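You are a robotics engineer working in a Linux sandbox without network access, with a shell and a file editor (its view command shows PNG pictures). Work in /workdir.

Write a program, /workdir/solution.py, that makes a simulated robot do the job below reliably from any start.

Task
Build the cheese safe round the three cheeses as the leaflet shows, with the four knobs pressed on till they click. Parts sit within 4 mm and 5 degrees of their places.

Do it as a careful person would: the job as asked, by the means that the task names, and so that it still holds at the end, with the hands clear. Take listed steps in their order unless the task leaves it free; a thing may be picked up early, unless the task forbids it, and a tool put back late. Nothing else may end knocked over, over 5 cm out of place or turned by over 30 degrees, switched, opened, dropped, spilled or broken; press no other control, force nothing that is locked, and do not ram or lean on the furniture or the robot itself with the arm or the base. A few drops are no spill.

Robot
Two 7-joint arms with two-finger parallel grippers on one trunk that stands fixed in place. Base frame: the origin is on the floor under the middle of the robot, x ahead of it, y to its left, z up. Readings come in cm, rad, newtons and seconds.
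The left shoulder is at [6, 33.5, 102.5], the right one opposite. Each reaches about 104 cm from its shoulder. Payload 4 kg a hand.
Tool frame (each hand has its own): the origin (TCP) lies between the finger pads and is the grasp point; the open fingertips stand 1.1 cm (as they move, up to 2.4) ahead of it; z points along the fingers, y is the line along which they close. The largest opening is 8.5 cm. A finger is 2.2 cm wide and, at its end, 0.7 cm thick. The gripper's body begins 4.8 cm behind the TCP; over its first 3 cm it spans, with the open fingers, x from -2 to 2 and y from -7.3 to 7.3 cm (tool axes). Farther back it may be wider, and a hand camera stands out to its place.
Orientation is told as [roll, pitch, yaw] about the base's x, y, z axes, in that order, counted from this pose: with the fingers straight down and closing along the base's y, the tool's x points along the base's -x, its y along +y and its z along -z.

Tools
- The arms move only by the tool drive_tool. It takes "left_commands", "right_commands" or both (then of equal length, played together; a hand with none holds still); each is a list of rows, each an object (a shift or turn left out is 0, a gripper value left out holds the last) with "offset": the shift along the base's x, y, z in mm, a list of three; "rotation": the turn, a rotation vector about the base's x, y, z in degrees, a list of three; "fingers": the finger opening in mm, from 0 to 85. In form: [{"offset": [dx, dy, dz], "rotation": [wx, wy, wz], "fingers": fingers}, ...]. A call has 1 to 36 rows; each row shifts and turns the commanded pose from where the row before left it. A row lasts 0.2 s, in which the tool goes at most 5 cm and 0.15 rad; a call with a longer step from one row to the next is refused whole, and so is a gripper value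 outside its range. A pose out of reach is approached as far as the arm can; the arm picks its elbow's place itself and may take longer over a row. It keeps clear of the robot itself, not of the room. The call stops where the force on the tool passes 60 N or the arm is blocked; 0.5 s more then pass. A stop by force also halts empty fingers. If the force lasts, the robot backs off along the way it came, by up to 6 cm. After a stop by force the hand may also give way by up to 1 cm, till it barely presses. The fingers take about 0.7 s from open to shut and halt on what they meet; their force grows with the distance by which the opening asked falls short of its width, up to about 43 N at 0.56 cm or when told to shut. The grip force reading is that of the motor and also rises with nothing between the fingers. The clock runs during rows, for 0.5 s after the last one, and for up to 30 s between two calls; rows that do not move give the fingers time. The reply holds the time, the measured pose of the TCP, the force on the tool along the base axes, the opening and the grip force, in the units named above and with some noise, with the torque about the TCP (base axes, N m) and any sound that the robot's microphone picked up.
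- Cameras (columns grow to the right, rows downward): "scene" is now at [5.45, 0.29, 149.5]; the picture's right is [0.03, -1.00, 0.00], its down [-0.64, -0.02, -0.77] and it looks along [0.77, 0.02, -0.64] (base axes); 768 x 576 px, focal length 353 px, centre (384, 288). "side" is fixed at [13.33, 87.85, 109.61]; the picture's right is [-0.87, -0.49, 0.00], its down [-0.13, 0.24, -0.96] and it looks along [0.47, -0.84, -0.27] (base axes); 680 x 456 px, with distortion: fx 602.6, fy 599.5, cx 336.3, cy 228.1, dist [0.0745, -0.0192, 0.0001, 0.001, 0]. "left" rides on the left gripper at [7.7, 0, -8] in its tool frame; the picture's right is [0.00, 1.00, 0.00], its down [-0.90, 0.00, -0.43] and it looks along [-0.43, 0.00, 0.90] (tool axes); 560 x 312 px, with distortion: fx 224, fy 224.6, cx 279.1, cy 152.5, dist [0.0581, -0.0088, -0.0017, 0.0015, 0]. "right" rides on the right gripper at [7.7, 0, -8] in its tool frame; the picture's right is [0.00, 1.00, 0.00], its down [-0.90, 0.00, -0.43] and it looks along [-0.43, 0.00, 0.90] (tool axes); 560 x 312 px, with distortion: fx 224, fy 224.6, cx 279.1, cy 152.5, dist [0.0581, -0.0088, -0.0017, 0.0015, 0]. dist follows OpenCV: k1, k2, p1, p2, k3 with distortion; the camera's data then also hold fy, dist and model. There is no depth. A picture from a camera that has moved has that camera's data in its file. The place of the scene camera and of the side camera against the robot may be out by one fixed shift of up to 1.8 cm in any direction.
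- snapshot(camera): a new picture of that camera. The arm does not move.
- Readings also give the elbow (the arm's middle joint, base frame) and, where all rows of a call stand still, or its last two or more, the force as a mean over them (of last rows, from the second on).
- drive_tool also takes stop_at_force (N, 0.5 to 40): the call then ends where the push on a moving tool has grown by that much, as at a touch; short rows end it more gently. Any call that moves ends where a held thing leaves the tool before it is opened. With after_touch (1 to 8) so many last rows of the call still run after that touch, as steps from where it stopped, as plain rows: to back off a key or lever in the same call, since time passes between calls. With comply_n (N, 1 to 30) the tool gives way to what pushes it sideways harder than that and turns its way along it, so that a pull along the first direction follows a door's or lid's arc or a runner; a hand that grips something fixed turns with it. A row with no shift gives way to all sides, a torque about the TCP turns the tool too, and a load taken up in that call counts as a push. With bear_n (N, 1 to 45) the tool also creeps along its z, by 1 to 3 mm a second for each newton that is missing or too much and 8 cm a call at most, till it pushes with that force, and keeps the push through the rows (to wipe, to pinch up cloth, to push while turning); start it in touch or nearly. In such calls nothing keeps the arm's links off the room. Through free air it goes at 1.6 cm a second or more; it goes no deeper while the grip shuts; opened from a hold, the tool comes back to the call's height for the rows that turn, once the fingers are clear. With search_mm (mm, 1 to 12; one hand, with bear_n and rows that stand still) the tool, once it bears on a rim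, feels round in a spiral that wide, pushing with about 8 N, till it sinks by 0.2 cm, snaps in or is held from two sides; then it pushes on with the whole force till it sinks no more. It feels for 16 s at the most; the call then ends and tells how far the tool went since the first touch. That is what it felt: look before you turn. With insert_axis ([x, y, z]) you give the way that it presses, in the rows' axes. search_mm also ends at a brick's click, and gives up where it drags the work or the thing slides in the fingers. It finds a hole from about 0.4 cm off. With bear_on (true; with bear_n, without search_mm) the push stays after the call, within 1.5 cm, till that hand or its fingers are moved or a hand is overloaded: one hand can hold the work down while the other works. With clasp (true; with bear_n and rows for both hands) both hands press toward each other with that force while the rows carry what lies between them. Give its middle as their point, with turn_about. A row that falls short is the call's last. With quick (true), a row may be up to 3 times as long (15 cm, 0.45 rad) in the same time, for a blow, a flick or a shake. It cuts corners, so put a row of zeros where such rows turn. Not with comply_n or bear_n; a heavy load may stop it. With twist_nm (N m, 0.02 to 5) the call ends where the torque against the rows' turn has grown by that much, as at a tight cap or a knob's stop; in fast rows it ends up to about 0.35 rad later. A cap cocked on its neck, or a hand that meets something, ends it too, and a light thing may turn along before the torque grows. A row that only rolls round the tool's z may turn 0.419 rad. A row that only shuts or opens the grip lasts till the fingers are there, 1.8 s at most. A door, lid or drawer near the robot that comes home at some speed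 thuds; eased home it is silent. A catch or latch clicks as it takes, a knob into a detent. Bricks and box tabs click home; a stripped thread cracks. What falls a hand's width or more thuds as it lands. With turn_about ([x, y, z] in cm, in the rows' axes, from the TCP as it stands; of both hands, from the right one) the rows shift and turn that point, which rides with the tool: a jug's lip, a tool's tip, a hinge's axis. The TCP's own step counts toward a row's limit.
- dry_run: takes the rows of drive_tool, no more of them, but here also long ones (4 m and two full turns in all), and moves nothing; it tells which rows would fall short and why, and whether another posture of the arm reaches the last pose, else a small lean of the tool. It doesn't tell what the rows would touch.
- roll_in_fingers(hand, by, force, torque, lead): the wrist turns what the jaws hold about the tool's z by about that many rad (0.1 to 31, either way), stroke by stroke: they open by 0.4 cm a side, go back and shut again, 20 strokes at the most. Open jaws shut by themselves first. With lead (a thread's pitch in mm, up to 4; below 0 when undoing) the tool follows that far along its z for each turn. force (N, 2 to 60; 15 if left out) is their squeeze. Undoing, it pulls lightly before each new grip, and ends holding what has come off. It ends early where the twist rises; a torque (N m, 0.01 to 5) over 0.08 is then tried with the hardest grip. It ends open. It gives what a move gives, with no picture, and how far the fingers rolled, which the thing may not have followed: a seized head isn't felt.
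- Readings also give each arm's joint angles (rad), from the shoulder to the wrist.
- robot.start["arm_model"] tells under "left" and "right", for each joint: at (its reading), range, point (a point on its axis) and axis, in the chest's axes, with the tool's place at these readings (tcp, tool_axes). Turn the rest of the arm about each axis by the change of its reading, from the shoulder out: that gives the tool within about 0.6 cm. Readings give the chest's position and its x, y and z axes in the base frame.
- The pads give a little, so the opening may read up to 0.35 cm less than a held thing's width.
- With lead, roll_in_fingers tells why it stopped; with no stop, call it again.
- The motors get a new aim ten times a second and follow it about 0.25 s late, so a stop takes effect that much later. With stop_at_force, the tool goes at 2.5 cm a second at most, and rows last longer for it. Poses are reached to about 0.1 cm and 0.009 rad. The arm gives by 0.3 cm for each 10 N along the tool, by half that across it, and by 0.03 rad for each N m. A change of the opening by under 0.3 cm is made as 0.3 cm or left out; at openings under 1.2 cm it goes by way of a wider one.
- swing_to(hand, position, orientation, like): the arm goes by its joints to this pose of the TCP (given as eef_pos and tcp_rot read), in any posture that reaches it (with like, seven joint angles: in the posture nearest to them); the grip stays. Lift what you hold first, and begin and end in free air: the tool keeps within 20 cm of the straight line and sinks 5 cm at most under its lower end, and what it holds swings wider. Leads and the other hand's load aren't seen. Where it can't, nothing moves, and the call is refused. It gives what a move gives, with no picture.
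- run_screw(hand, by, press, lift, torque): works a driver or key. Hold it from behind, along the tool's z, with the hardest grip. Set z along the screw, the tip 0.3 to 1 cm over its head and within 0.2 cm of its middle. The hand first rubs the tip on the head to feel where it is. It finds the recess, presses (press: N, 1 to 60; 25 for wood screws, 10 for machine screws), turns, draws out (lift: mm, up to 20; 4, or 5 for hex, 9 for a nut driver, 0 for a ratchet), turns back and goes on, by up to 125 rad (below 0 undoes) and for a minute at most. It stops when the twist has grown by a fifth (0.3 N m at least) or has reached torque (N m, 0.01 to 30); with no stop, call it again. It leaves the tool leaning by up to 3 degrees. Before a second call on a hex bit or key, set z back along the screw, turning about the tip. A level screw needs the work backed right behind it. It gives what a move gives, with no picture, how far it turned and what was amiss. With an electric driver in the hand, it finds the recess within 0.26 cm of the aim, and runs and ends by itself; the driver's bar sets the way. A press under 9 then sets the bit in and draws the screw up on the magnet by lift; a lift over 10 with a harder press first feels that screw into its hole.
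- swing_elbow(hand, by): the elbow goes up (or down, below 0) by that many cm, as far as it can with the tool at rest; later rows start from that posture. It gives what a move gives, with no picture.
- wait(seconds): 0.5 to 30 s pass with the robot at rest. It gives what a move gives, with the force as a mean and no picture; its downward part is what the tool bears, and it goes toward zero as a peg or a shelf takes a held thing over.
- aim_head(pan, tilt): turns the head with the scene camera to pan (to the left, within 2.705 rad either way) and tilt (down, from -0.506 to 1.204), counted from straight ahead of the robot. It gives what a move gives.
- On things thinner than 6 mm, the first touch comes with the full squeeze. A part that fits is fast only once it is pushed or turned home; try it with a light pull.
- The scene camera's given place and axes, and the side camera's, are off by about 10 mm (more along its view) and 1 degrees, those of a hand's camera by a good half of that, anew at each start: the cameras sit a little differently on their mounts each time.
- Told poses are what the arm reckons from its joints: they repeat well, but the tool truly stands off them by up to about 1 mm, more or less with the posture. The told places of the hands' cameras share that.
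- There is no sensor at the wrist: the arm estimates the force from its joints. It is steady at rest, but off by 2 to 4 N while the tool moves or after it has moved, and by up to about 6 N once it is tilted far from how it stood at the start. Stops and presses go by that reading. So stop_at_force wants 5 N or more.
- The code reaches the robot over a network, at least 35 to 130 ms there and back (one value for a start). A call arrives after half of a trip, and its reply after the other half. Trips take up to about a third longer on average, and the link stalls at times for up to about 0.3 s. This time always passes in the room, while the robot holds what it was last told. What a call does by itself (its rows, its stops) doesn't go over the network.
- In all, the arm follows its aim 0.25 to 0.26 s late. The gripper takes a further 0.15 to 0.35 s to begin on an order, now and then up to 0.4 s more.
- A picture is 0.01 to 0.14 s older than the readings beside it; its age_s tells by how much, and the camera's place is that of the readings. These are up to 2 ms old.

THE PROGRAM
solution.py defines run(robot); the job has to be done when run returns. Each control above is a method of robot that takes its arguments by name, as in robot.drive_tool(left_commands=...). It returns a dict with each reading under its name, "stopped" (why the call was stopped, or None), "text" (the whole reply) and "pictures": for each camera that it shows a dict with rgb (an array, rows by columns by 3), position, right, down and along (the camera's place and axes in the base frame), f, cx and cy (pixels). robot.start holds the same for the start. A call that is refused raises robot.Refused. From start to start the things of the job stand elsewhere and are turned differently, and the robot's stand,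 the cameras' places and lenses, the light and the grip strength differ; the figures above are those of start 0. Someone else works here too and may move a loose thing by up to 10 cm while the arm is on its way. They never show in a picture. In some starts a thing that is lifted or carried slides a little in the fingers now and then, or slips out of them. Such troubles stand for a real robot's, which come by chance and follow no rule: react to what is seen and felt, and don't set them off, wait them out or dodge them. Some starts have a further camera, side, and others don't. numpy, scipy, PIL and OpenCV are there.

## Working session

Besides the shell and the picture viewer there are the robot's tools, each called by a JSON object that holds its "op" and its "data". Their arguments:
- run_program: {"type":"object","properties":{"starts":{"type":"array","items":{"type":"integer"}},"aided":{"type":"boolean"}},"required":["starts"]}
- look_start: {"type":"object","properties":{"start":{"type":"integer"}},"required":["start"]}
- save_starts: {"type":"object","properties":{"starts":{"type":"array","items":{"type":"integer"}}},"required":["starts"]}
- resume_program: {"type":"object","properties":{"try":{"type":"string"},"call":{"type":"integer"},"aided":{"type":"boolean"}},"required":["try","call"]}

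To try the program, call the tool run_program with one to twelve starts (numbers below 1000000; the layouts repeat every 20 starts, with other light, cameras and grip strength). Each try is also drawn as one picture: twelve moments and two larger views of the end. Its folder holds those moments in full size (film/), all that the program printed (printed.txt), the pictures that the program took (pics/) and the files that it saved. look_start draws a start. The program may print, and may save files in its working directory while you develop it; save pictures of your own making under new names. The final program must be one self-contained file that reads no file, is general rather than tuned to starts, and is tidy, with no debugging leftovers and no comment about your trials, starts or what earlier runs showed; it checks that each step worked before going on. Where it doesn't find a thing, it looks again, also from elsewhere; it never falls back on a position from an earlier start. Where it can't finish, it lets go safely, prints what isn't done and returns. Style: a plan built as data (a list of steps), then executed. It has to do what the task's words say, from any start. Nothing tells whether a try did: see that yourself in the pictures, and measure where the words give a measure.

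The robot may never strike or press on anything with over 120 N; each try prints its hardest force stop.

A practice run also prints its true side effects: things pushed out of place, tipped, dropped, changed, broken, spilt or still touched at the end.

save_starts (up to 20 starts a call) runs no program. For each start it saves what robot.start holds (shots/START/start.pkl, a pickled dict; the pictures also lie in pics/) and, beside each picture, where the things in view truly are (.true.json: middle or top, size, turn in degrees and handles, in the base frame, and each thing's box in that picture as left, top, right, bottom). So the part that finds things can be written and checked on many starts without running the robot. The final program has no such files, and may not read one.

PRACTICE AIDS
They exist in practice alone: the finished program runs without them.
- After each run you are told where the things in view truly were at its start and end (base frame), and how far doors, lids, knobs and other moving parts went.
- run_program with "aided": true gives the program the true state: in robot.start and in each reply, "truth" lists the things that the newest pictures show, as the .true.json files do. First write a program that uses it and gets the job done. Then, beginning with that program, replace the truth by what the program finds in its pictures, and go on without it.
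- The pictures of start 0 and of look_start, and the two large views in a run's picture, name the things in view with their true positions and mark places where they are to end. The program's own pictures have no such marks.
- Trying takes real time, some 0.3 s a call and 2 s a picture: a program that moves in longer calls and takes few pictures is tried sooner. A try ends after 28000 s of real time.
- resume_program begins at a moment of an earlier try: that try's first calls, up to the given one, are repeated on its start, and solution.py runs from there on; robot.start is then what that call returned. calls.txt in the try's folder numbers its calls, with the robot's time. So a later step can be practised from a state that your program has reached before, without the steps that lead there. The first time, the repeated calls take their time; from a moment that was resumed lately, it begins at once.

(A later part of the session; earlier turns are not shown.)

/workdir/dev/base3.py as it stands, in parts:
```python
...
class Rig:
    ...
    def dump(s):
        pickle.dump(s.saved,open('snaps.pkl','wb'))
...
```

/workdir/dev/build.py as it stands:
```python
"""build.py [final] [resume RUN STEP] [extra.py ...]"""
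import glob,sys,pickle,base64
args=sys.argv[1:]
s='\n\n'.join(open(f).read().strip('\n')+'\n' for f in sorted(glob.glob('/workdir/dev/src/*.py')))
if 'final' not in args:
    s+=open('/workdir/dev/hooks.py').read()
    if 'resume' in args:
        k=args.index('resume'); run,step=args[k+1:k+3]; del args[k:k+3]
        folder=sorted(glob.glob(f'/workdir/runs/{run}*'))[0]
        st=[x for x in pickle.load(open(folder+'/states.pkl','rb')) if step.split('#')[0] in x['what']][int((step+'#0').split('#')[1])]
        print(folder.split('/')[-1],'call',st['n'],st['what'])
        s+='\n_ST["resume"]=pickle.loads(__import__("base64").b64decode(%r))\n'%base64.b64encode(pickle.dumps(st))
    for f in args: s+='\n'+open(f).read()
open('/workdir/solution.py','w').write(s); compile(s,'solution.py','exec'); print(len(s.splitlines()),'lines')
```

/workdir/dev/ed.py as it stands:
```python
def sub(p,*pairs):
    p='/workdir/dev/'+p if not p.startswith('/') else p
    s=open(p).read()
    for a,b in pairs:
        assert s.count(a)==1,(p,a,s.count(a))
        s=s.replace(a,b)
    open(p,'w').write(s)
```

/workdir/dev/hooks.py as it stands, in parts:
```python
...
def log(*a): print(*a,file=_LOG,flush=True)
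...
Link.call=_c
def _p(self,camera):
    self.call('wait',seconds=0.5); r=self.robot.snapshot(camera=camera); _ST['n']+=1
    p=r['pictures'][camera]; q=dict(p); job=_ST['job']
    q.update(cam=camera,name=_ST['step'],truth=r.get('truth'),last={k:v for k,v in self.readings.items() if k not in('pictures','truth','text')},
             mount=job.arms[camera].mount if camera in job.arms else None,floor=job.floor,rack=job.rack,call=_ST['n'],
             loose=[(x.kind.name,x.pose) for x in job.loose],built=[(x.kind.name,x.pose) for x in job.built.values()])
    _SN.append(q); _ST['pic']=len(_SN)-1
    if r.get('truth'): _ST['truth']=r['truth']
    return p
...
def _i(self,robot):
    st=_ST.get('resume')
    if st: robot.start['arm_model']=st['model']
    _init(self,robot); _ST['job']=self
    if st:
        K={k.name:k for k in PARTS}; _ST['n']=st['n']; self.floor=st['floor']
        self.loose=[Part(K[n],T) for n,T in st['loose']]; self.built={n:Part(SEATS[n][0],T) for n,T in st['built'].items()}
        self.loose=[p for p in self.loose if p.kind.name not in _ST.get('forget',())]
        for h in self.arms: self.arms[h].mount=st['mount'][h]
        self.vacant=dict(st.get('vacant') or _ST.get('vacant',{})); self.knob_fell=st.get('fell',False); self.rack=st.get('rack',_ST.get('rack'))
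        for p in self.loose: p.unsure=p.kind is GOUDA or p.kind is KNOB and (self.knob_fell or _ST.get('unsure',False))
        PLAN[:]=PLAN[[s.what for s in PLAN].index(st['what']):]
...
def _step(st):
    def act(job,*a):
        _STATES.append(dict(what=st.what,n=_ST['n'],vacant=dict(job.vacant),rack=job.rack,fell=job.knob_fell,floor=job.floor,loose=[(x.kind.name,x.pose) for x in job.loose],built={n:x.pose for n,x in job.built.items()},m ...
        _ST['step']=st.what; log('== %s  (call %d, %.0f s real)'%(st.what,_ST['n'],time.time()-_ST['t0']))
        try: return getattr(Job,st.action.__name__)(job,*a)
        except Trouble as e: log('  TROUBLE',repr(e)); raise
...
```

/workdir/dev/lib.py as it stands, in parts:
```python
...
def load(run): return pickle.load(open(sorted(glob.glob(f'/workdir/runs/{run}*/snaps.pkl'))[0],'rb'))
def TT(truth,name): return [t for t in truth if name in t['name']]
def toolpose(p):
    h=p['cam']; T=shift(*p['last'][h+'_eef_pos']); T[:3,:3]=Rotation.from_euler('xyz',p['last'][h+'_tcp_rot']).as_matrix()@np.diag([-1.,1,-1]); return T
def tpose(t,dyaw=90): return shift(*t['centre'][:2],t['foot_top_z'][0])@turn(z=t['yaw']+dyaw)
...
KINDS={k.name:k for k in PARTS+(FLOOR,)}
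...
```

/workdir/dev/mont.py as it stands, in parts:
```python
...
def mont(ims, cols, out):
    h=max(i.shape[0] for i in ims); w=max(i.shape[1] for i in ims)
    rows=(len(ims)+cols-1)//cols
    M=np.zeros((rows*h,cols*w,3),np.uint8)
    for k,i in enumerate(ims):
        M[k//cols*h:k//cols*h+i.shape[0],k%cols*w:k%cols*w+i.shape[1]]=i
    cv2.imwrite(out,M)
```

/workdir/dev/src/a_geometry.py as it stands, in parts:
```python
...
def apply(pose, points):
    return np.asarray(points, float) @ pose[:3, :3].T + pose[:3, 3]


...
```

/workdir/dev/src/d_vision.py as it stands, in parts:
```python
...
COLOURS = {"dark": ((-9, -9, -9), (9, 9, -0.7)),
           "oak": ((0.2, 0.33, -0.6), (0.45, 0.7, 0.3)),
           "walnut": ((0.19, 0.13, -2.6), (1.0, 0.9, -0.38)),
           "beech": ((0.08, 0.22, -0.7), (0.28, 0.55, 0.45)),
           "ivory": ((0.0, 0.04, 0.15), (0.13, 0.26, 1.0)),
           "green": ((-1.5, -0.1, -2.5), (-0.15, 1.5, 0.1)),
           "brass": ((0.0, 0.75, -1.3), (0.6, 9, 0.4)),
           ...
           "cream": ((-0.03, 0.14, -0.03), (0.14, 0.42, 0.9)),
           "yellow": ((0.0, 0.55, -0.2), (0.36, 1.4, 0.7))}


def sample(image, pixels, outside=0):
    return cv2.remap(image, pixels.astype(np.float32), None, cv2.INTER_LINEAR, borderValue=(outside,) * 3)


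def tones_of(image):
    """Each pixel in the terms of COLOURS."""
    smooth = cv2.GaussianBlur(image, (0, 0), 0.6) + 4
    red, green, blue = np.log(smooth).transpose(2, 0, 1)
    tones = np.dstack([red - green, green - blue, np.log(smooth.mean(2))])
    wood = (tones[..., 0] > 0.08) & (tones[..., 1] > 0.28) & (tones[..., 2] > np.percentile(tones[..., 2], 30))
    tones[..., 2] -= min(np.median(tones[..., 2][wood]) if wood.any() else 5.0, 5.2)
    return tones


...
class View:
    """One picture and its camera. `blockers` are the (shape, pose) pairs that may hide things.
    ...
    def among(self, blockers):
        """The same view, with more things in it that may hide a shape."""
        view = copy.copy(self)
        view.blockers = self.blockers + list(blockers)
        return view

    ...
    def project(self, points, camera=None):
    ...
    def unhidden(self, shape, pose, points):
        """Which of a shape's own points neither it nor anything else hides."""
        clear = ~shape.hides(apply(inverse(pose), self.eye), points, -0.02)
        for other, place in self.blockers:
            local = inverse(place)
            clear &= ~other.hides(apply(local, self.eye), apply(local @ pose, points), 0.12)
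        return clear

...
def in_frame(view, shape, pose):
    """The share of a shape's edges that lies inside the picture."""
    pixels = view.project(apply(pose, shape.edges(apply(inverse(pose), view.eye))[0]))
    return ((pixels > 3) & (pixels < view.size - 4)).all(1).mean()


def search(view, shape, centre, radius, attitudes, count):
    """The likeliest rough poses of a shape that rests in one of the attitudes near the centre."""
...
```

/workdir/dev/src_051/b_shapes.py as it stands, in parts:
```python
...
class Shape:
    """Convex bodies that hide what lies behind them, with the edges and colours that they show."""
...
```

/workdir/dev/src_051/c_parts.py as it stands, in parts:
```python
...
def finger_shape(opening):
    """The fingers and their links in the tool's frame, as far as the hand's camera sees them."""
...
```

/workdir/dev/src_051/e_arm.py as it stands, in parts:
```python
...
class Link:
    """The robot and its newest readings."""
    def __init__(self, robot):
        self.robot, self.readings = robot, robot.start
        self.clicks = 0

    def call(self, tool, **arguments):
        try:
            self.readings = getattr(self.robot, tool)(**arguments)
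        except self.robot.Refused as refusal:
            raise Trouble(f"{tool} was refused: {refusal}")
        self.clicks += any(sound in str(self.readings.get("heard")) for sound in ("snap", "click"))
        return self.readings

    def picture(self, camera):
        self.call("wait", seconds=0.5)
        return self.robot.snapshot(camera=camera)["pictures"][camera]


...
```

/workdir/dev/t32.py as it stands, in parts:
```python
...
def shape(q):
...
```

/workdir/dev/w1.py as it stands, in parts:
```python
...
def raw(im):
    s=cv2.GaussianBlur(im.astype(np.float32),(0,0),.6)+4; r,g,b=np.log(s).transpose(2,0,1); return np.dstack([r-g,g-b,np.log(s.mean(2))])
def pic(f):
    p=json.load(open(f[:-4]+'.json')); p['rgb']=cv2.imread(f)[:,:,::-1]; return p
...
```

```bash
cd /workdir/dev; cat > w2.py <<'E'
from w1 import *
import re
from scipy.ndimage import gaussian_filter
def mode(t):
    t=t[::2,::2].reshape(-1,3); t=t[(t[:,2]>np.percentile(t[:,2],40))&(t[:,0]+t[:,1]>.25)]
    H,a,b=np.histogram2d(t[:,0],t[:,1],[np.arange(-.3,.8,.01)]*2); H=gaussian_filter(H,1.5); i,j=np.unravel_index(H.argmax(),H.shape); return a[i]+.005,b[j]+.005
def dark(t):
    return np.median(np.r_[t[-40:-5,150:190].reshape(-1,3),t[-40:-5,370:410].reshape(-1,3)],0)
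if __name__=='__main__':
  seen={}
  for d in sorted(glob.glob('/workdir/runs/0[2-5]*')):
    s=int(re.search(r'start(\d+)',d)[1])
    for cam in('left','right'):
        fs=sorted(glob.glob(d+f'/pics/*_{cam}.png'),key=lambda f:int(f.split('/')[-1].split('_')[0]))[1:]
        if len(fs)<14 or (s,cam) in seen or int(fs[0].split('/')[-1].split('_')[0])>120: continue
        ts=[raw(cv2.imread(f)[:,:,::-1]) for f in fs[:14]]; m=np.array([mode(t) for t in ts]); f=np.median([dark(t) for t in ts],0)
        seen[s,cam]=(*np.median(m,0),*(1.5*np.median(abs(m-np.median(m,0)),0)),*f)
  pickle.dump(seen,open('casts.pkl','wb'))
  A=np.array(list(seen.values())); print(len(A)); np.set_printoptions(precision=2)
  print(np.percentile(A,[0,5,25,50,75,95,100],axis=0)); print(np.corrcoef(A[:,[0,1,4,5]].T))
  o=sorted(seen,key=lambda k:seen[k][0]+seen[k][1])
  for k in o[:7]+o[-7:]: print(k,np.array(seen[k]))
E
python3 w2.py
```

```text
171
[[ 0.01  0.27  0.    0.   -0.1   0.04  3.3 ]
 [ 0.16  0.3   0.    0.01  0.06  0.09  3.4 ]
 [ 0.19  0.33  0.    0.02  0.1   0.13  3.57]
 [ 0.21  0.35  0.01  0.02  0.13  0.16  3.71]
 [ 0.23  0.37  0.02  0.02  0.16  0.19  3.92]
 [ 0.25  0.4   0.02  0.03  0.2   0.24  4.25]
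 [ 0.31  0.44  0.02  0.03  0.23  0.28  4.37]]
[[1.   0.65 0.91 0.55]
 [0.65 1.   0.6  0.77]
 [0.91 0.6  1.   0.75]
 [0.55 0.77 0.75 1.  ]]
(206, 'left') [ 0.01  0.27  0.    0.   -0.1   0.04  3.68]
(22, 'right') [ 0.11  0.29  0.02  0.02 -0.    0.07  3.79]
(120, 'right') [0.11 0.29 0.01 0.02 0.   0.07 3.56]
(127, 'right') [0.13 0.3  0.02 0.03 0.02 0.08 3.68]
(203, 'right') [0.14 0.31 0.02 0.02 0.04 0.08 3.65]
(17, 'right') [0.16 0.29 0.02 0.02 0.08 0.09 4.12]
(12, 'left') [0.16 0.3  0.01 0.02 0.11 0.14 3.63]
(147, 'left') [0.27 0.38 0.02 0.03 0.21 0.19 3.73]
(147, 'right') [0.25 0.41 0.02 0.02 0.17 0.22 3.55]
(53, 'left') [0.24 0.42 0.01 0.01 0.2  0.28 3.38]
(157, 'right') [0.26 0.41 0.01 0.02 0.16 0.18 4.22]
(142, 'right') [0.29 0.4  0.02 0.02 0.21 0.2  3.63]
(202, 'right') [0.27 0.44 0.01 0.02 0.18 0.24 4.37]
(200, 'right') [0.31 0.41 0.01 0.02 0.23 0.21 3.9 ]
```

```bash
cd /workdir/dev; cat > w3.py <<'E'
from w1 import *
import re
C=pickle.load(open('casts.pkl','rb'))
def est(t,q,thr):
    t=t[::2,::2].reshape(-1,3); t=t[t[:,2]>np.percentile(t[:,2],40)]
    if thr=='otsu':
        lo,hi=np.percentile(t[:,1],[5,85]); w=t[t[:,1]>(lo+hi)/2]
    else: w=t[t[:,1]>thr]
    return np.percentile(w[:,:2],q,axis=0)
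data={}; scene={}
for d in sorted(glob.glob('/workdir/runs/0[2-5]*')):
    s=int(re.search(r'start(\d+)',d)[1])
    for cam in('left','right','scene'):
        fs=sorted(glob.glob(d+f'/pics/*_{cam}.png'),key=lambda f:int(f.split('/')[-1].split('_')[0]))[1:]
        if cam=='scene':
            if fs and int(d.split('/')[-1][:3])>=42: scene[s]=fs[0]
        elif len(fs)>=14 and (s,cam) in C and int(d.split('/')[-1][:3])>=42 and int(fs[0].split('/')[-1].split('_')[0])<120: data[s,cam]=fs[:9]
T={k:[raw(cv2.imread(f)[:,:,::-1])[::2,::2] for f in fs] for k,fs in data.items()}
np.set_printoptions(precision=3)
for thr in(.2,.22,.25,'otsu'):
  for q in(40,50):
    for n in(1,9):
        E=np.array([np.median([est(t,q,thr) for t in ts[:n]],0)-C[k][:2] for k,ts in T.items()])
        print(thr,q,n,'mean',E.mean(0),'sd',E.std(0),'min',E.min(0),'max',E.max(0))
print(len(T))
ims=[cv2.resize(cv2.imread(scene[s]),None,fx=.36,fy=.36,interpolation=cv2.INTER_AREA) for s in [min(x for x in scene if x%20==l and x>=100) for l in range(20)]]
mont(ims,5,'/workdir/view/a.png'); pickle.dump(scene,open('scenes.pkl','wb'))
E
python3 w3.py
```

```text
0.2 40 1 mean [0.004 0.007] sd [0.006 0.01 ] min [-0.009 -0.016] max [0.021 0.028]
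0.2 40 9 mean [0.002 0.002] sd [0.006 0.007] min [-0.043 -0.019] max [0.013 0.017]
0.2 50 1 mean [0.011 0.018] sd [0.007 0.011] min [-0.002 -0.004] max [0.029 0.043]
0.2 50 9 mean [0.01  0.013] sd [0.005 0.007] min [-0.006 -0.004] max [0.021 0.029]
0.22 40 1 mean [0.005 0.007] sd [0.006 0.01 ] min [-0.009 -0.016] max [0.021 0.028]
0.22 40 9 mean [0.003 0.003] sd [0.006 0.007] min [-0.043 -0.016] max [0.013 0.017]
0.22 50 1 mean [0.012 0.019] sd [0.007 0.011] min [-0.002 -0.004] max [0.029 0.043]
0.22 50 9 mean [0.01  0.014] sd [0.005 0.007] min [-0.005 -0.003] max [0.021 0.029]
0.25 40 1 mean [0.005 0.008] sd [0.006 0.01 ] min [-0.009 -0.015] max [0.021 0.029]
0.25 40 9 mean [0.003 0.004] sd [0.006 0.006] min [-0.043 -0.014] max [0.013 0.017]
0.25 50 1 mean [0.012 0.019] sd [0.007 0.01 ] min [-0.002 -0.004] max [0.029 0.044]
0.25 50 9 mean [0.011 0.014] sd [0.005 0.006] min [-0.005  0.   ] max [0.022 0.029]
otsu 40 1 mean [0.005 0.007] sd [0.006 0.01 ] min [-0.009 -0.015] max [0.021 0.028]
otsu 40 9 mean [0.003 0.003] sd [0.006 0.007] min [-0.042 -0.015] max [0.013 0.017]
otsu 50 1 mean [0.012 0.019] sd [0.007 0.011] min [-0.002 -0.004] max [0.029 0.043]
otsu 50 9 mean [0.011 0.014] sd [0.005 0.007] min [-0.005 -0.006] max [0.022 0.033]
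127
```

View /workdir/view/a.png

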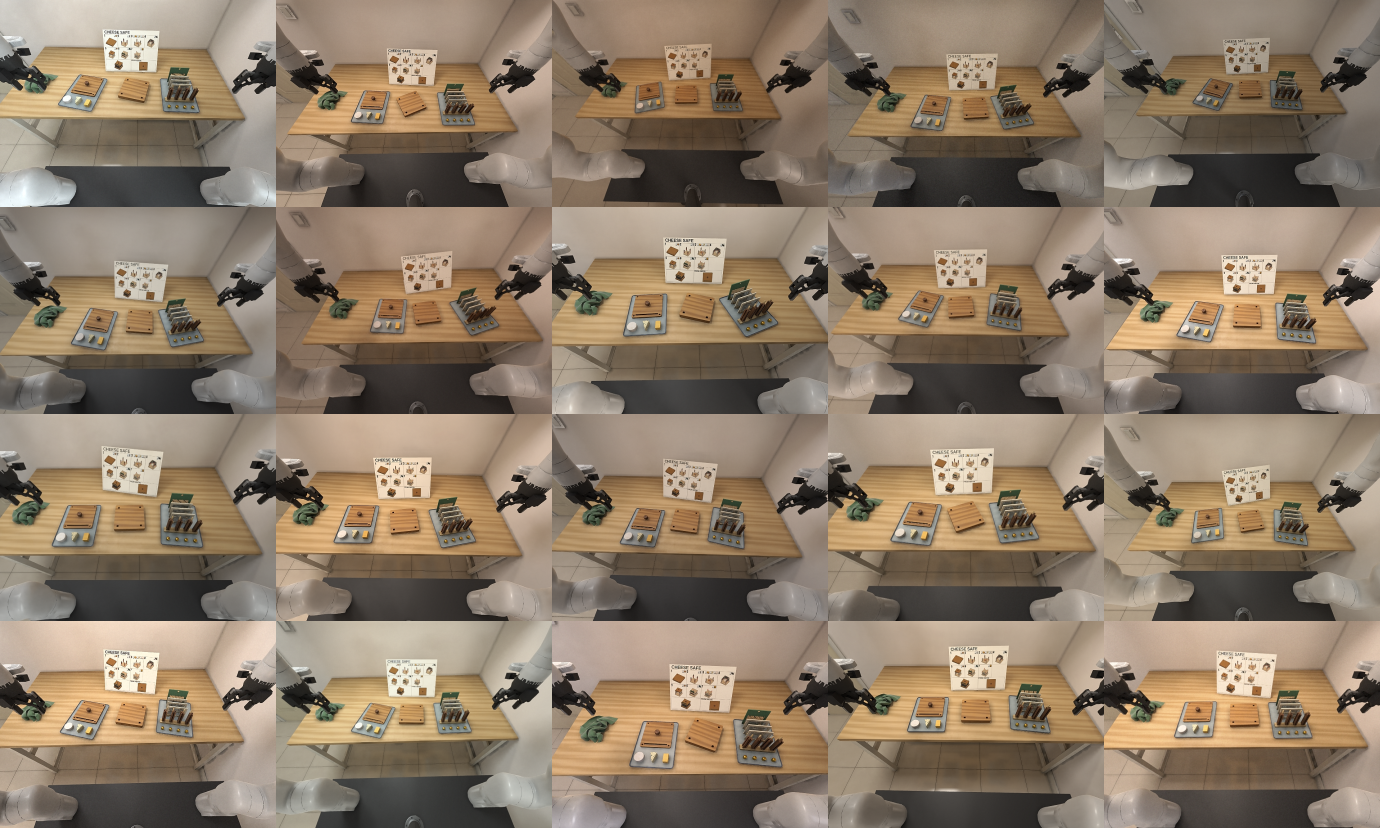

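```bash
cd /workdir/dev; cat > w4.py <<'E'
from w1 import *
scene=pickle.load(open('scenes.pkl','rb'))
def est(t,q,hi,br):
    t=t[::2,::2].reshape(-1,3); t=t[t[:,2]>np.percentile(t[:,2],br)]
    w=t[t[:,1]>np.percentile(t[:,1],[5,hi]).mean()]
    return np.percentile(w[:,:2],q,axis=0)
D=[]
for s,f in scene.items():
    p=pic(f); v=View(p); t=raw(p['rgb']); F=tpose(TT(json.load(open(f'/workdir/shots/{s%20}/pics/000_scene.true.json'))['things'],'floor')[0])
    pts=[(F[0,3]+x,F[1,3]+y,74) for x in(-17,-19,-21) for y in range(-8,9,2)]; D.append((t,np.median(sample(t,v.project(np.array(pts))[None])[0],0)[:2]))
np.set_printoptions(precision=3); print(np.mean([r for _,r in D],0))
for br in(40,55):
  for hi in(85,90,95):
    for q in(40,50):
        E=np.array([est(t,q,hi,br)-r for t,r in D]); print(br,hi,q,'mean',E.mean(0),'sd',E.std(0),'min',E.min(0),'max',E.max(0))
E
python3 w4.py; grep -c . ../runs/051_start208/calls.txt; grep -n -i "stopped\|heard\|snap\b" ../runs/051_start208/calls.txt | head -5 | cut -c1-200; sed -n 1,3p ../runs/051_start208/calls.txt | cut -c1-200
```

```text
[0.197 0.326]
40 85 40 mean [0.   0.01] sd [0.024 0.049] min [-0.11  -0.211] max [0.018 0.037]
40 85 50 mean [0.006 0.022] sd [0.024 0.051] min [-0.105 -0.204] max [0.031 0.049]
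40 90 40 mean [0.006 0.022] sd [0.005 0.009] min [-0.007 -0.008] max [0.018 0.037]
40 90 50 mean [0.012 0.033] sd [0.006 0.01 ] min [-0.002  0.003] max [0.038 0.05 ]
40 95 40 mean [0.006 0.022] sd [0.005 0.009] min [-0.007 -0.006] max [0.018 0.038]
40 95 50 mean [0.012 0.033] sd [0.006 0.009] min [-0.002  0.004] max [0.041 0.05 ]
55 85 40 mean [-0.02  -0.032] sd [0.039 0.088] min [-0.114 -0.223] max [0.011 0.024]
55 85 50 mean [-0.014 -0.022] sd [0.039 0.087] min [-0.111 -0.217] max [0.016 0.036]
55 90 40 mean [-0.004  0.006] sd [0.015 0.028] min [-0.112 -0.206] max [0.011 0.024]
55 90 50 mean [0.002 0.014] sd [0.015 0.029] min [-0.108 -0.203] max [0.016 0.036]
55 95 40 mean [-0.002  0.009] sd [0.005 0.008] min [-0.025 -0.019] max [0.011 0.024]
55 95 50 mean [0.003 0.018] sd [0.005 0.008] min [-0.008 -0.011] max [0.016 0.036]
1078
1 1.0 s drive_tool
2 8.1 s swing_to
3 8.8 s drive_tool
```

```bash
cd /workdir/dev; python3 - <<'E'
from ed import sub
sub('src/d_vision.py',
('''           "yellow": ((0.0, 0.55, -0.2), (0.36, 1.4, 0.7))}
''','''           "yellow": ((0.0, 0.55, -0.2), (0.36, 1.4, 0.7))}
TABLE_TONE = (0.215, 0.355)     # the first two of these for the table's wood, seen without a colour cast
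'''),
('''def tones_of(image):
    """Each pixel in the terms of COLOURS."""
    smooth = cv2.GaussianBlur(image, (0, 0), 0.6) + 4
    red, green, blue = np.log(smooth).transpose(2, 0, 1)
    tones = np.dstack([red - green, green - blue, np.log(smooth.mean(2))])
''','''def plain_tones(image):
    smooth = cv2.GaussianBlur(image.astype(np.float32), (0, 0), 0.6) + 4
    red, green, blue = np.log(smooth).transpose(2, 0, 1)
    return np.dstack([red - green, green - blue, np.log(smooth.mean(2))])


def cast_of(image):
    """A camera's colour cast, from a picture in which the table is most of what is bright and yellowish."""
    tones = plain_tones(image).reshape(-1, 3)
    bright = tones[tones[:, 2] >= np.percentile(tones[:, 2], 40)]
    table = bright[bright[:, 1] >= np.percentile(bright[:, 1], (5, 95)).mean()]
    return np.percentile(table[:, :2], 40, axis=0) - TABLE_TONE


def without_cast(image, cast):
    """What is overexposed stays white."""
    gains = np.exp([-cast[0], 0, cast[1]])
    return np.minimum(image * gains / gains.min(), 255)


def tones_of(image):
    """Each pixel in the terms of COLOURS."""
    tones = plain_tones(image)
'''))
sub('src/e_arm.py',
('''        self.clicks = 0

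''','''        self.clicks = 0
        self.casts = {"scene": [], "left": [], "right": []}

'''),
('''        self.call("wait", seconds=0.5)
        return self.robot.snapshot(camera=camera)["pictures"][camera]
''','''        """A picture taken at rest, rid of the cast that the camera's first few, wide views have shown."""
        self.call("wait", seconds=0.5)
        picture, casts = self.robot.snapshot(camera=camera)["pictures"][camera], self.casts[camera]
        if len(casts) < 7:
            casts.append(cast_of(picture["rgb"]))
        return {**picture, "rgb": without_cast(picture["rgb"], np.median(casts, 0))}
'''))
E
cat > w5.py <<'E'
from w1 import *
import re
from multiprocessing import Pool
C=pickle.load(open('casts.pkl','rb'))
def one(d):
    S=pickle.load(open(d+'/snaps.pkl','rb')); s=int(re.search(r'start(\d+)',d)[1]); out=[]; err=[]
    for cam,step in(('right','find the posts'),('left','find the cheeses')):
        ps=[p for p in S if p['cam']==cam]
        if len(ps)<14: continue
        cs=[cast_of(p['rgb']) for p in ps[:7]]; c=np.median(cs,0)
        if (s,cam) in C: err.append([*(cs[0]+TABLE_TONE-C[s,cam][:2]),*(c+TABLE_TONE-C[s,cam][:2])])
        ks=[k for k,p in enumerate(S) if p['cam']==cam and step in p['name']]
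        if not ks or ks[-1]+1>=len(S): continue
        loose=[(KINDS[n],T) for n,T in S[ks[-1]+1]['loose'] if KINDS[n].hand==cam]
        for k in ks[:3]:
            p=S[k]; fg=[(finger_shape(8.5),toolpose(p))]
            vs=[View(p,p['mount'],fg),View({**p,'rgb':without_cast(p['rgb'],c)},p['mount'],fg)]
            for kind,T in loose:
                if in_frame(vs[0],kind.shape,T)<.95: continue
                others=[(a.shape,b) for a,b in loose if b is not T]
                for colour,pts,present in kind.shape.patches:
                    if present and vs[0].among(others).unhidden(Shape(),T,pts).all():
                        out.append((s,kind.name,colour,*[np.median(sample(v.tones,v.project(apply(T,pts))[None])[0],0) for v in vs]))
    return out,err
if __name__=='__main__':
    R=Pool(6).map(one,[os.path.dirname(f) for f in sorted(glob.glob('/workdir/runs/04[2-9]*/snaps.pkl')+glob.glob('/workdir/runs/050*/snaps.pkl'))])
    E=np.array([e for _,x in R for e in x]); np.set_printoptions(precision=2); print(E.mean(0),E.std(0),E.min(0),E.max(0))
    O=[o for x,_ in R for o in x]
    for key in sorted({o[1:3] for o in O}):
        print(key,COLOURS[key[1]],sum(o[1:3]==key for o in O))
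        for j in(3,4): print('   ',*np.percentile([o[j] for o in O if o[1:3]==key],[2,50,98],axis=0).T)
E
python3 w5.py
```

```text
[0.01 0.01 0.   0.  ] [0.01 0.01 0.01 0.01] [-0.01 -0.01 -0.03 -0.03] [0.02 0.03 0.02 0.02]
('camembert', 'white') ((0.0, 0.0, 0.12), (0.12, 0.13, 1.0)) 111
    [-0.    0.05  0.11] [0.   0.06 0.12] [0.29 0.37 0.47]
    [-0.    0.06  0.08] [0.   0.06 0.08] [0.29 0.36 0.45]
('door', 'green') ((-1.5, -0.1, -2.5), (-0.15, 1.5, 0.1)) 48
    [-0.33 -0.26 -0.17] [0.23 0.32 0.38] [-0.97 -0.78 -0.22]
    [-0.29 -0.25 -0.17] [0.26 0.32 0.36] [-0.98 -0.78 -0.25]
('gouda', 'yellow') ((0.0, 0.55, -0.2), (0.36, 1.4, 0.7)) 112
    [0.23 0.28 0.34] [0.71 0.78 0.87] [-0.17 -0.06  0.02]
    [0.27 0.29 0.31] [0.74 0.79 0.83] [-0.17 -0.07  0.02]
('knob', 'brass') ((0.0, 0.75, -1.3), (0.6, 9, 0.4)) 532
    [0.21 0.29 0.37] [0.89 1.13 1.3 ] [-0.55 -0.35 -0.14]
    [0.25 0.3  0.34] [0.9  1.14 1.29] [-0.56 -0.35 -0.14]
('panel', 'ivory') ((0.0, 0.04, 0.15), (0.13, 0.26, 1.0)) 443
    [-0.01  0.07  0.14] [0.08 0.14 0.19] [0.29 0.43 0.5 ]
    [0.   0.08 0.09] [0.12 0.14 0.16] [0.27 0.43 0.5 ]
('post', 'beech') ((0.08, 0.22, -0.7), (0.28, 0.55, 0.45)) 651
    [0.12 0.21 0.29] [0.31 0.41 0.5 ] [-0.38 -0.03  0.21]
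    [0.17 0.22 0.27] [0.34 0.41 0.47] [-0.39 -0.03  0.21]
('post', 'walnut') ((0.19, 0.13, -2.6), (1.0, 0.9, -0.38)) 641
    [0.22 0.32 0.4 ] [0.19 0.29 0.41] [-0.87 -0.59 -0.31]
    [0.26 0.32 0.38] [0.21 0.29 0.4 ] [-0.86 -0.6  -0.31]
('roof', 'oak') ((0.2, 0.33, -0.6), (0.45, 0.7, 0.3)) 33
    [0.25 0.3  0.35] [0.33 0.38 0.43] [-0.25 -0.18 -0.14]
    [0.29 0.3  0.33] [0.35 0.37 0.4 ] [-0.25 -0.19 -0.14]
('roof', 'walnut') ((0.19, 0.13, -2.6), (1.0, 0.9, -0.38)) 33
    [0.18 0.23 0.28] [0.12 0.17 0.24] [-0.48 -0.39 -0.3 ]
    [0.21 0.23 0.26] [0.15 0.17 0.2 ] [-0.48 -0.39 -0.3 ]
('wedge', 'cream') ((-0.03, 0.14, -0.03), (0.14, 0.42, 0.9)) 112
    [0.05 0.09 0.14] [0.2  0.25 0.32] [0.04 0.16 0.29]
    [0.08 0.1  0.11] [0.22 0.25 0.27] [0.04 0.16 0.28]
```

```bash
cd /workdir/dev; python3 - <<'E'
from ed import sub
sub('src/d_vision.py',('"green": ((-1.5, -0.1, -2.5), (-0.15, 1.5, 0.1))','"green": ((-1.5, -0.1, -2.5), (-0.11, 1.5, 0.1))'))
sub('hooks.py',("""def _p(self,camera):
    self.call('wait',seconds=0.5); r=self.robot.snapshot(camera=camera); _ST['n']+=1
    p=r['pictures'][camera]; q=dict(p); job=_ST['job']
""","""_picture=Link.picture
def _p(self,camera):
    n=len(self.casts[camera]); p=_picture(self,camera); r={}; _ST['n']+=1
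    if n==6 or n==0: log('  cast',camera,np.median(self.casts[camera],0))
    q=dict(p,rgb=p['rgb'].round().astype(np.uint8)); job=_ST['job']
"""),
("        for h in self.arms: self.arms[h].mount=st['mount'][h]\n","        for h in self.arms: self.arms[h].mount=st['mount'][h]\n        self.link.casts=st.get('casts',self.link.casts)\n"),
("_STATES.append(dict(what=st.what,","_STATES.append(dict(casts=copy.deepcopy(job.link.casts),what=st.what,"))
E
python3 build.py
cat > w6.py <<'E'
from w1 import *
def props(f):
    im=cv2.imread(f)[:,:,::-1].astype(np.float32); t=raw(im); g=im.mean(2)
    d=np.median(np.r_[t[-40:-5,150:190].reshape(-1,3),t[-40:-5,370:410].reshape(-1,3)],0)
    lap=abs(cv2.Laplacian(g,-1)); noise=np.median(lap[g>np.percentile(g,30)])
    G=lambda s: np.hypot(*[cv2.Sobel(cv2.GaussianBlur(g,(0,0),s),-1,k,1-k) for k in(0,1)])
    a,b=G(.5),G(2.); m=b>np.percentile(b,98); sharp=np.percentile((cv2.dilate(a,np.ones((3,3)))/b)[m],75)
    return d[0],d[1],noise,sharp,np.log(np.percentile(g,80))
if __name__=='__main__':
    P={}
    for d in glob.glob('/workdir/shots/*')+glob.glob('/workdir/runs/04[2-9]*')+glob.glob('/workdir/runs/05*'):
        s=int(d.split('/')[-1].split('start')[-1])
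        for c in('left','right'):
            if os.path.exists(d+f'/pics/000_{c}.png') and (s,c[0]) not in P: P[s,c[0]]=props(d+f'/pics/000_{c}.png')
    ran={int(d.split('start')[-1]) for d in glob.glob('/workdir/runs/04[2-9]*')+glob.glob('/workdir/runs/05*')}
    print(len(P))
    for k,n in enumerate(['rg','gb','noise','sharp','bright']):
        o=sorted(P,key=lambda x:P[x][k]); f=lambda x:'%d%s%s:%.2f'%(*x,'*'*(x[0] in ran),P[x][k])
        print(n,*map(f,o[:6]),'| med %.2f |'%P[o[len(o)//2]][k],*map(f,o[-6:]))
E
python3 w6.py
```

```text
2100 lines
242
rg 206l*:-0.17 22r:-0.04 120r*:-0.01 203r*:0.00 1004r:0.03 100l*:0.04 | med 0.14 | 24r:0.23 117l*:0.24 40l*:0.24 24l:0.24 5r:0.25 20010l:0.26
gb 206l*:-0.04 22r:0.03 900018r:0.03 120r*:0.05 203r*:0.06 0r:0.07 | med 0.17 | 1004l:0.37 117l*:0.37 55r*:0.40 24l:0.40 15l:0.40 35l:0.40
noise 40r*:1.33 208r*:1.67 32l:1.67 45r*:1.67 209l*:1.67 30r:1.67 | med 2.67 | 138l*:5.00 300014r:5.00 126l*:5.00 27l:5.33 60l*:5.33 900018l:5.33
sharp 37r:2.11 64r*:2.12 1004r:2.13 900019r:2.17 1l:2.17 203l*:2.17 | med 2.69 | 31r:3.23 48l*:3.25 15r:3.25 55r*:3.26 42r*:3.29 142r*:3.32
bright 1003r:4.66 124l*:4.70 24r:4.72 18l:4.76 10r:4.77 48l*:4.79 | med 5.03 | 17l:5.30 32l:5.31 64l*:5.31 139l*:5.32 140r*:5.35 9r:5.37/workdir/dev/w6.py:7: RuntimeWarning: divide by zero encountered in divide
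  a,b=G(.5),G(2.); m=b>np.percentile(b,98); sharp=np.percentile((cv2.dilate(a,np.ones((3,3)))/b)[m],75)
```

{"op": "save_starts", "data": {"starts": [400,401,402,403,404,405,406,407,408,409,410,411,412,413,414,415,416,417,418,419]}}

```text
shots/400: start.pkl, pics/000_scene.true.json, pics/000_right.true.json, pics/000_left.true.json, pics/000_side.true.json
shots/401: start.pkl, pics/000_scene.true.json, pics/000_right.true.json, pics/000_left.true.json, pics/000_side.true.json
shots/402: start.pkl, pics/000_scene.true.json, pics/000_right.true.json, pics/000_left.true.json, pics/000_side.true.json
shots/403: start.pkl, pics/000_scene.true.json, pics/000_right.true.json, pics/000_left.true.json, pics/000_side.true.json
shots/404: start.pkl, pics/000_scene.true.json, pics/000_right.true.json, pics/000_left.true.json, pics/000_side.true.json
shots/405: start.pkl, pics/000_scene.true.json, pics/000_right.true.json, pics/000_left.true.json, pics/000_side.true.json
shots/406: start.pkl, pics/000_scene.true.json, pics/000_right.true.json, pics/000_left.true.json, pics/000_side.true.json
shots/407: start.pkl, pics/000_scene.true.json, pics/000_right.true.json, pics/000_left.true.json, pics/000_side.true.json
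shots/408: start.pkl, pics/000_scene.true.json, pics/000_right.true.json, pics/000_left.true.json, pics/000_side.true.json
shots/409: start.pkl, pics/000_scene.true.json, pics/000_right.true.json, pics/000_left.true.json, pics/000_side.true.json
shots/410: start.pkl, pics/000_scene.true.json, pics/000_right.true.json, pics/000_left.true.json, pics/000_side.true.json
shots/411: start.pkl, pics/000_scene.true.json, pics/000_right.true.json, pics/000_left.true.json, pics/000_side.true.json
shots/412: start.pkl, pics/000_scene.true.json, pics/000_right.true.json, pics/000_left.true.json, pics/000_side.true.json
shots/413: start.pkl, pics/000_scene.true.json, pics/000_right.true.json, pics/000_left.true.json, pics/000_side.true.json
shots/414: start.pkl, pics/000_scene.true.json, pics/000_right.true.json, pics/000_left.true.json, pics/000_side.true.json
shots/415: start.pkl, pics/000_scene.true.json, pics/000_right.true.json, pics/000_left.true.json, pics/000_side.true.json
shots/416: start.pkl, pics/000_scene.true.json, pics/000_right.true.json, pics/000_left.true.json, pics/000_side.true.json
shots/417: start.pkl, pics/000_scene.true.json, pics/000_right.true.json, pics/000_left.true.json, pics/000_side.true.json
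shots/418: start.pkl, pics/000_scene.true.json, pics/000_right.true.json, pics/000_left.true.json, pics/000_side.true.json
shots/419: start.pkl, pics/000_scene.true.json, pics/000_right.true.json, pics/000_left.true.json, pics/000_side.true.json
```

{"op": "save_starts", "data": {"starts": [420,421,422,423,424,425,426,427,428,429,430,431,432,433,434,435,436,437,438,439]}}

```text
shots/420: start.pkl, pics/000_scene.true.json, pics/000_right.true.json, pics/000_left.true.json, pics/000_side.true.json
shots/421: start.pkl, pics/000_scene.true.json, pics/000_right.true.json, pics/000_left.true.json, pics/000_side.true.json
shots/422: start.pkl, pics/000_scene.true.json, pics/000_right.true.json, pics/000_left.true.json, pics/000_side.true.json
shots/423: start.pkl, pics/000_scene.true.json, pics/000_right.true.json, pics/000_left.true.json, pics/000_side.true.json
shots/424: start.pkl, pics/000_scene.true.json, pics/000_right.true.json, pics/000_left.true.json, pics/000_side.true.json
shots/425: start.pkl, pics/000_scene.true.json, pics/000_right.true.json, pics/000_left.true.json, pics/000_side.true.json
shots/426: start.pkl, pics/000_scene.true.json, pics/000_right.true.json, pics/000_left.true.json, pics/000_side.true.json
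shots/427: start.pkl, pics/000_scene.true.json, pics/000_right.true.json, pics/000_left.true.json, pics/000_side.true.json
shots/428: start.pkl, pics/000_scene.true.json, pics/000_right.true.json, pics/000_left.true.json, pics/000_side.true.json
shots/429: start.pkl, pics/000_scene.true.json, pics/000_right.true.json, pics/000_left.true.json, pics/000_side.true.json
shots/430: start.pkl, pics/000_scene.true.json, pics/000_right.true.json, pics/000_left.true.json, pics/000_side.true.json
shots/431: start.pkl, pics/000_scene.true.json, pics/000_right.true.json, pics/000_left.true.json, pics/000_side.true.json
shots/432: start.pkl, pics/000_scene.true.json, pics/000_right.true.json, pics/000_left.true.json, pics/000_side.true.json
shots/433: start.pkl, pics/000_scene.true.json, pics/000_right.true.json, pics/000_left.true.json, pics/000_side.true.json
shots/434: start.pkl, pics/000_scene.true.json, pics/000_right.true.json, pics/000_left.true.json, pics/000_side.true.json
shots/435: start.pkl, pics/000_scene.true.json, pics/000_right.true.json, pics/000_left.true.json, pics/000_side.true.json
shots/436: start.pkl, pics/000_scene.true.json, pics/000_right.true.json, pics/000_left.true.json, pics/000_side.true.json
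shots/437: start.pkl, pics/000_scene.true.json, pics/000_right.true.json, pics/000_left.true.json, pics/000_side.true.json
shots/438: start.pkl, pics/000_scene.true.json, pics/000_right.true.json, pics/000_left.true.json, pics/000_side.true.json
shots/439: start.pkl, pics/000_scene.true.json, pics/000_right.true.json, pics/000_left.true.json, pics/000_side.true.json
```

{"op": "save_starts", "data": {"starts": [440,441,442,443,444,445,446,447,448,449,450,451,452,453,454,455,456,457,458,459]}}

```text
shots/440: start.pkl, pics/000_scene.true.json, pics/000_right.true.json, pics/000_left.true.json, pics/000_side.true.json
shots/441: start.pkl, pics/000_scene.true.json, pics/000_right.true.json, pics/000_left.true.json, pics/000_side.true.json
shots/442: start.pkl, pics/000_scene.true.json, pics/000_right.true.json, pics/000_left.true.json, pics/000_side.true.json
shots/443: start.pkl, pics/000_scene.true.json, pics/000_right.true.json, pics/000_left.true.json, pics/000_side.true.json
shots/444: start.pkl, pics/000_scene.true.json, pics/000_right.true.json, pics/000_left.true.json, pics/000_side.true.json
shots/445: start.pkl, pics/000_scene.true.json, pics/000_right.true.json, pics/000_left.true.json, pics/000_side.true.json
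shots/446: start.pkl, pics/000_scene.true.json, pics/000_right.true.json, pics/000_left.true.json, pics/000_side.true.json
shots/447: start.pkl, pics/000_scene.true.json, pics/000_right.true.json, pics/000_left.true.json, pics/000_side.true.json
shots/448: start.pkl, pics/000_scene.true.json, pics/000_right.true.json, pics/000_left.true.json, pics/000_side.true.json
shots/449: start.pkl, pics/000_scene.true.json, pics/000_right.true.json, pics/000_left.true.json, pics/000_side.true.json
shots/450: start.pkl, pics/000_scene.true.json, pics/000_right.true.json, pics/000_left.true.json, pics/000_side.true.json
shots/451: start.pkl, pics/000_scene.true.json, pics/000_right.true.json, pics/000_left.true.json, pics/000_side.true.json
shots/452: start.pkl, pics/000_scene.true.json, pics/000_right.true.json, pics/000_left.true.json, pics/000_side.true.json
shots/453: start.pkl, pics/000_scene.true.json, pics/000_right.true.json, pics/000_left.true.json, pics/000_side.true.json
shots/454: start.pkl, pics/000_scene.true.json, pics/000_right.true.json, pics/000_left.true.json, pics/000_side.true.json
shots/455: start.pkl, pics/000_scene.true.json, pics/000_right.true.json, pics/000_left.true.json, pics/000_side.true.json
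shots/456: start.pkl, pics/000_scene.true.json, pics/000_right.true.json, pics/000_left.true.json, pics/000_side.true.json
shots/457: start.pkl, pics/000_scene.true.json, pics/000_right.true.json, pics/000_left.true.json, pics/000_side.true.json
shots/458: start.pkl, pics/000_scene.true.json, pics/000_right.true.json, pics/000_left.true.json, pics/000_side.true.json
shots/459: start.pkl, pics/000_scene.true.json, pics/000_right.true.json, pics/000_left.true.json, pics/000_side.true.json
```

{"op": "save_starts", "data": {"starts": [460,461,462,463,464,465,466,467,468,469,470,471,472,473,474,475,476,477,478,479]}}

```text
shots/460: start.pkl, pics/000_scene.true.json, pics/000_right.true.json, pics/000_left.true.json, pics/000_side.true.json
shots/461: start.pkl, pics/000_scene.true.json, pics/000_right.true.json, pics/000_left.true.json, pics/000_side.true.json
shots/462: start.pkl, pics/000_scene.true.json, pics/000_right.true.json, pics/000_left.true.json, pics/000_side.true.json
shots/463: start.pkl, pics/000_scene.true.json, pics/000_right.true.json, pics/000_left.true.json, pics/000_side.true.json
shots/464: start.pkl, pics/000_scene.true.json, pics/000_right.true.json, pics/000_left.true.json, pics/000_side.true.json
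shots/465: start.pkl, pics/000_scene.true.json, pics/000_right.true.json, pics/000_left.true.json, pics/000_side.true.json
shots/466: start.pkl, pics/000_scene.true.json, pics/000_right.true.json, pics/000_left.true.json, pics/000_side.true.json
shots/467: start.pkl, pics/000_scene.true.json, pics/000_right.true.json, pics/000_left.true.json, pics/000_side.true.json
shots/468: start.pkl, pics/000_scene.true.json, pics/000_right.true.json, pics/000_left.true.json, pics/000_side.true.json
shots/469: start.pkl, pics/000_scene.true.json, pics/000_right.true.json, pics/000_left.true.json, pics/000_side.true.json
shots/470: start.pkl, pics/000_scene.true.json, pics/000_right.true.json, pics/000_left.true.json, pics/000_side.true.json
shots/471: start.pkl, pics/000_scene.true.json, pics/000_right.true.json, pics/000_left.true.json, pics/000_side.true.json
shots/472: start.pkl, pics/000_scene.true.json, pics/000_right.true.json, pics/000_left.true.json, pics/000_side.true.json
shots/473: start.pkl, pics/000_scene.true.json, pics/000_right.true.json, pics/000_left.true.json, pics/000_side.true.json
shots/474: start.pkl, pics/000_scene.true.json, pics/000_right.true.json, pics/000_left.true.json, pics/000_side.true.json
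shots/475: start.pkl, pics/000_scene.true.json, pics/000_right.true.json, pics/000_left.true.json, pics/000_side.true.json
shots/476: start.pkl, pics/000_scene.true.json, pics/000_right.true.json, pics/000_left.true.json, pics/000_side.true.json
shots/477: start.pkl, pics/000_scene.true.json, pics/000_right.true.json, pics/000_left.true.json, pics/000_side.true.json
shots/478: start.pkl, pics/000_scene.true.json, pics/000_right.true.json, pics/000_left.true.json, pics/000_side.true.json
shots/479: start.pkl, pics/000_scene.true.json, pics/000_right.true.json, pics/000_left.true.json, pics/000_side.true.json
```

```bash
cd /workdir/dev; python3 w6.py
```

```text
402
rg 206l*:-0.17 22r:-0.04 120r*:-0.01 203r*:0.00 458l:0.02 1004r:0.03 | med 0.14 | 5r:0.25 426r:0.25 414r:0.25 20010l:0.26 425r:0.28 406r:0.31
gb 206l*:-0.04 22r:0.03 900018r:0.03 120r*:0.05 203r*:0.06 458l:0.06 | med 0.17 | 435r:0.38 406r:0.39 55r*:0.40 24l:0.40 15l:0.40 35l:0.40
noise 40r*:1.33 452r:1.67 414r:1.67 208r*:1.67 32l:1.67 45r*:1.67 | med 3.00 | 459r:5.33 473r:5.33 456l:5.33 60l*:5.33 900018l:5.33 464l:5.67
sharp 37r:2.11 64r*:2.12 1004r:2.13 455l:2.15 900019r:2.17 405l:2.17 | med 2.70 | 15r:3.25 435r:3.25 55r*:3.26 470r:3.28 42r*:3.29 142r*:3.32
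bright 1003r:4.66 124l*:4.70 24r:4.72 408l:4.74 435r:4.74 467l:4.75 | med 5.03 | 32l:5.31 64l*:5.31 446l:5.32 139l*:5.32 140r*:5.35 9r:5.37
/workdir/dev/w6.py:7: RuntimeWarning: divide by zero encountered in divide
  a,b=G(.5),G(2.); m=b>np.percentile(b,98); sharp=np.percentile((cv2.dilate(a,np.ones((3,3)))/b)[m],75)
```

```bash
cd /workdir; rm -rf dev/src_052; cp -r dev/src dev/src_052; tail -3 solution.py | cut -c1-100
```

```text
    try: _run(robot)
    except Exception as e: log(traceback.format_exc()); print('EXC',repr(e),_ST['step'])
    finally: pickle.dump(_SN,open('snaps.pkl','wb')); pickle.dump(_STATES,open('states.pkl','wb')); 
```

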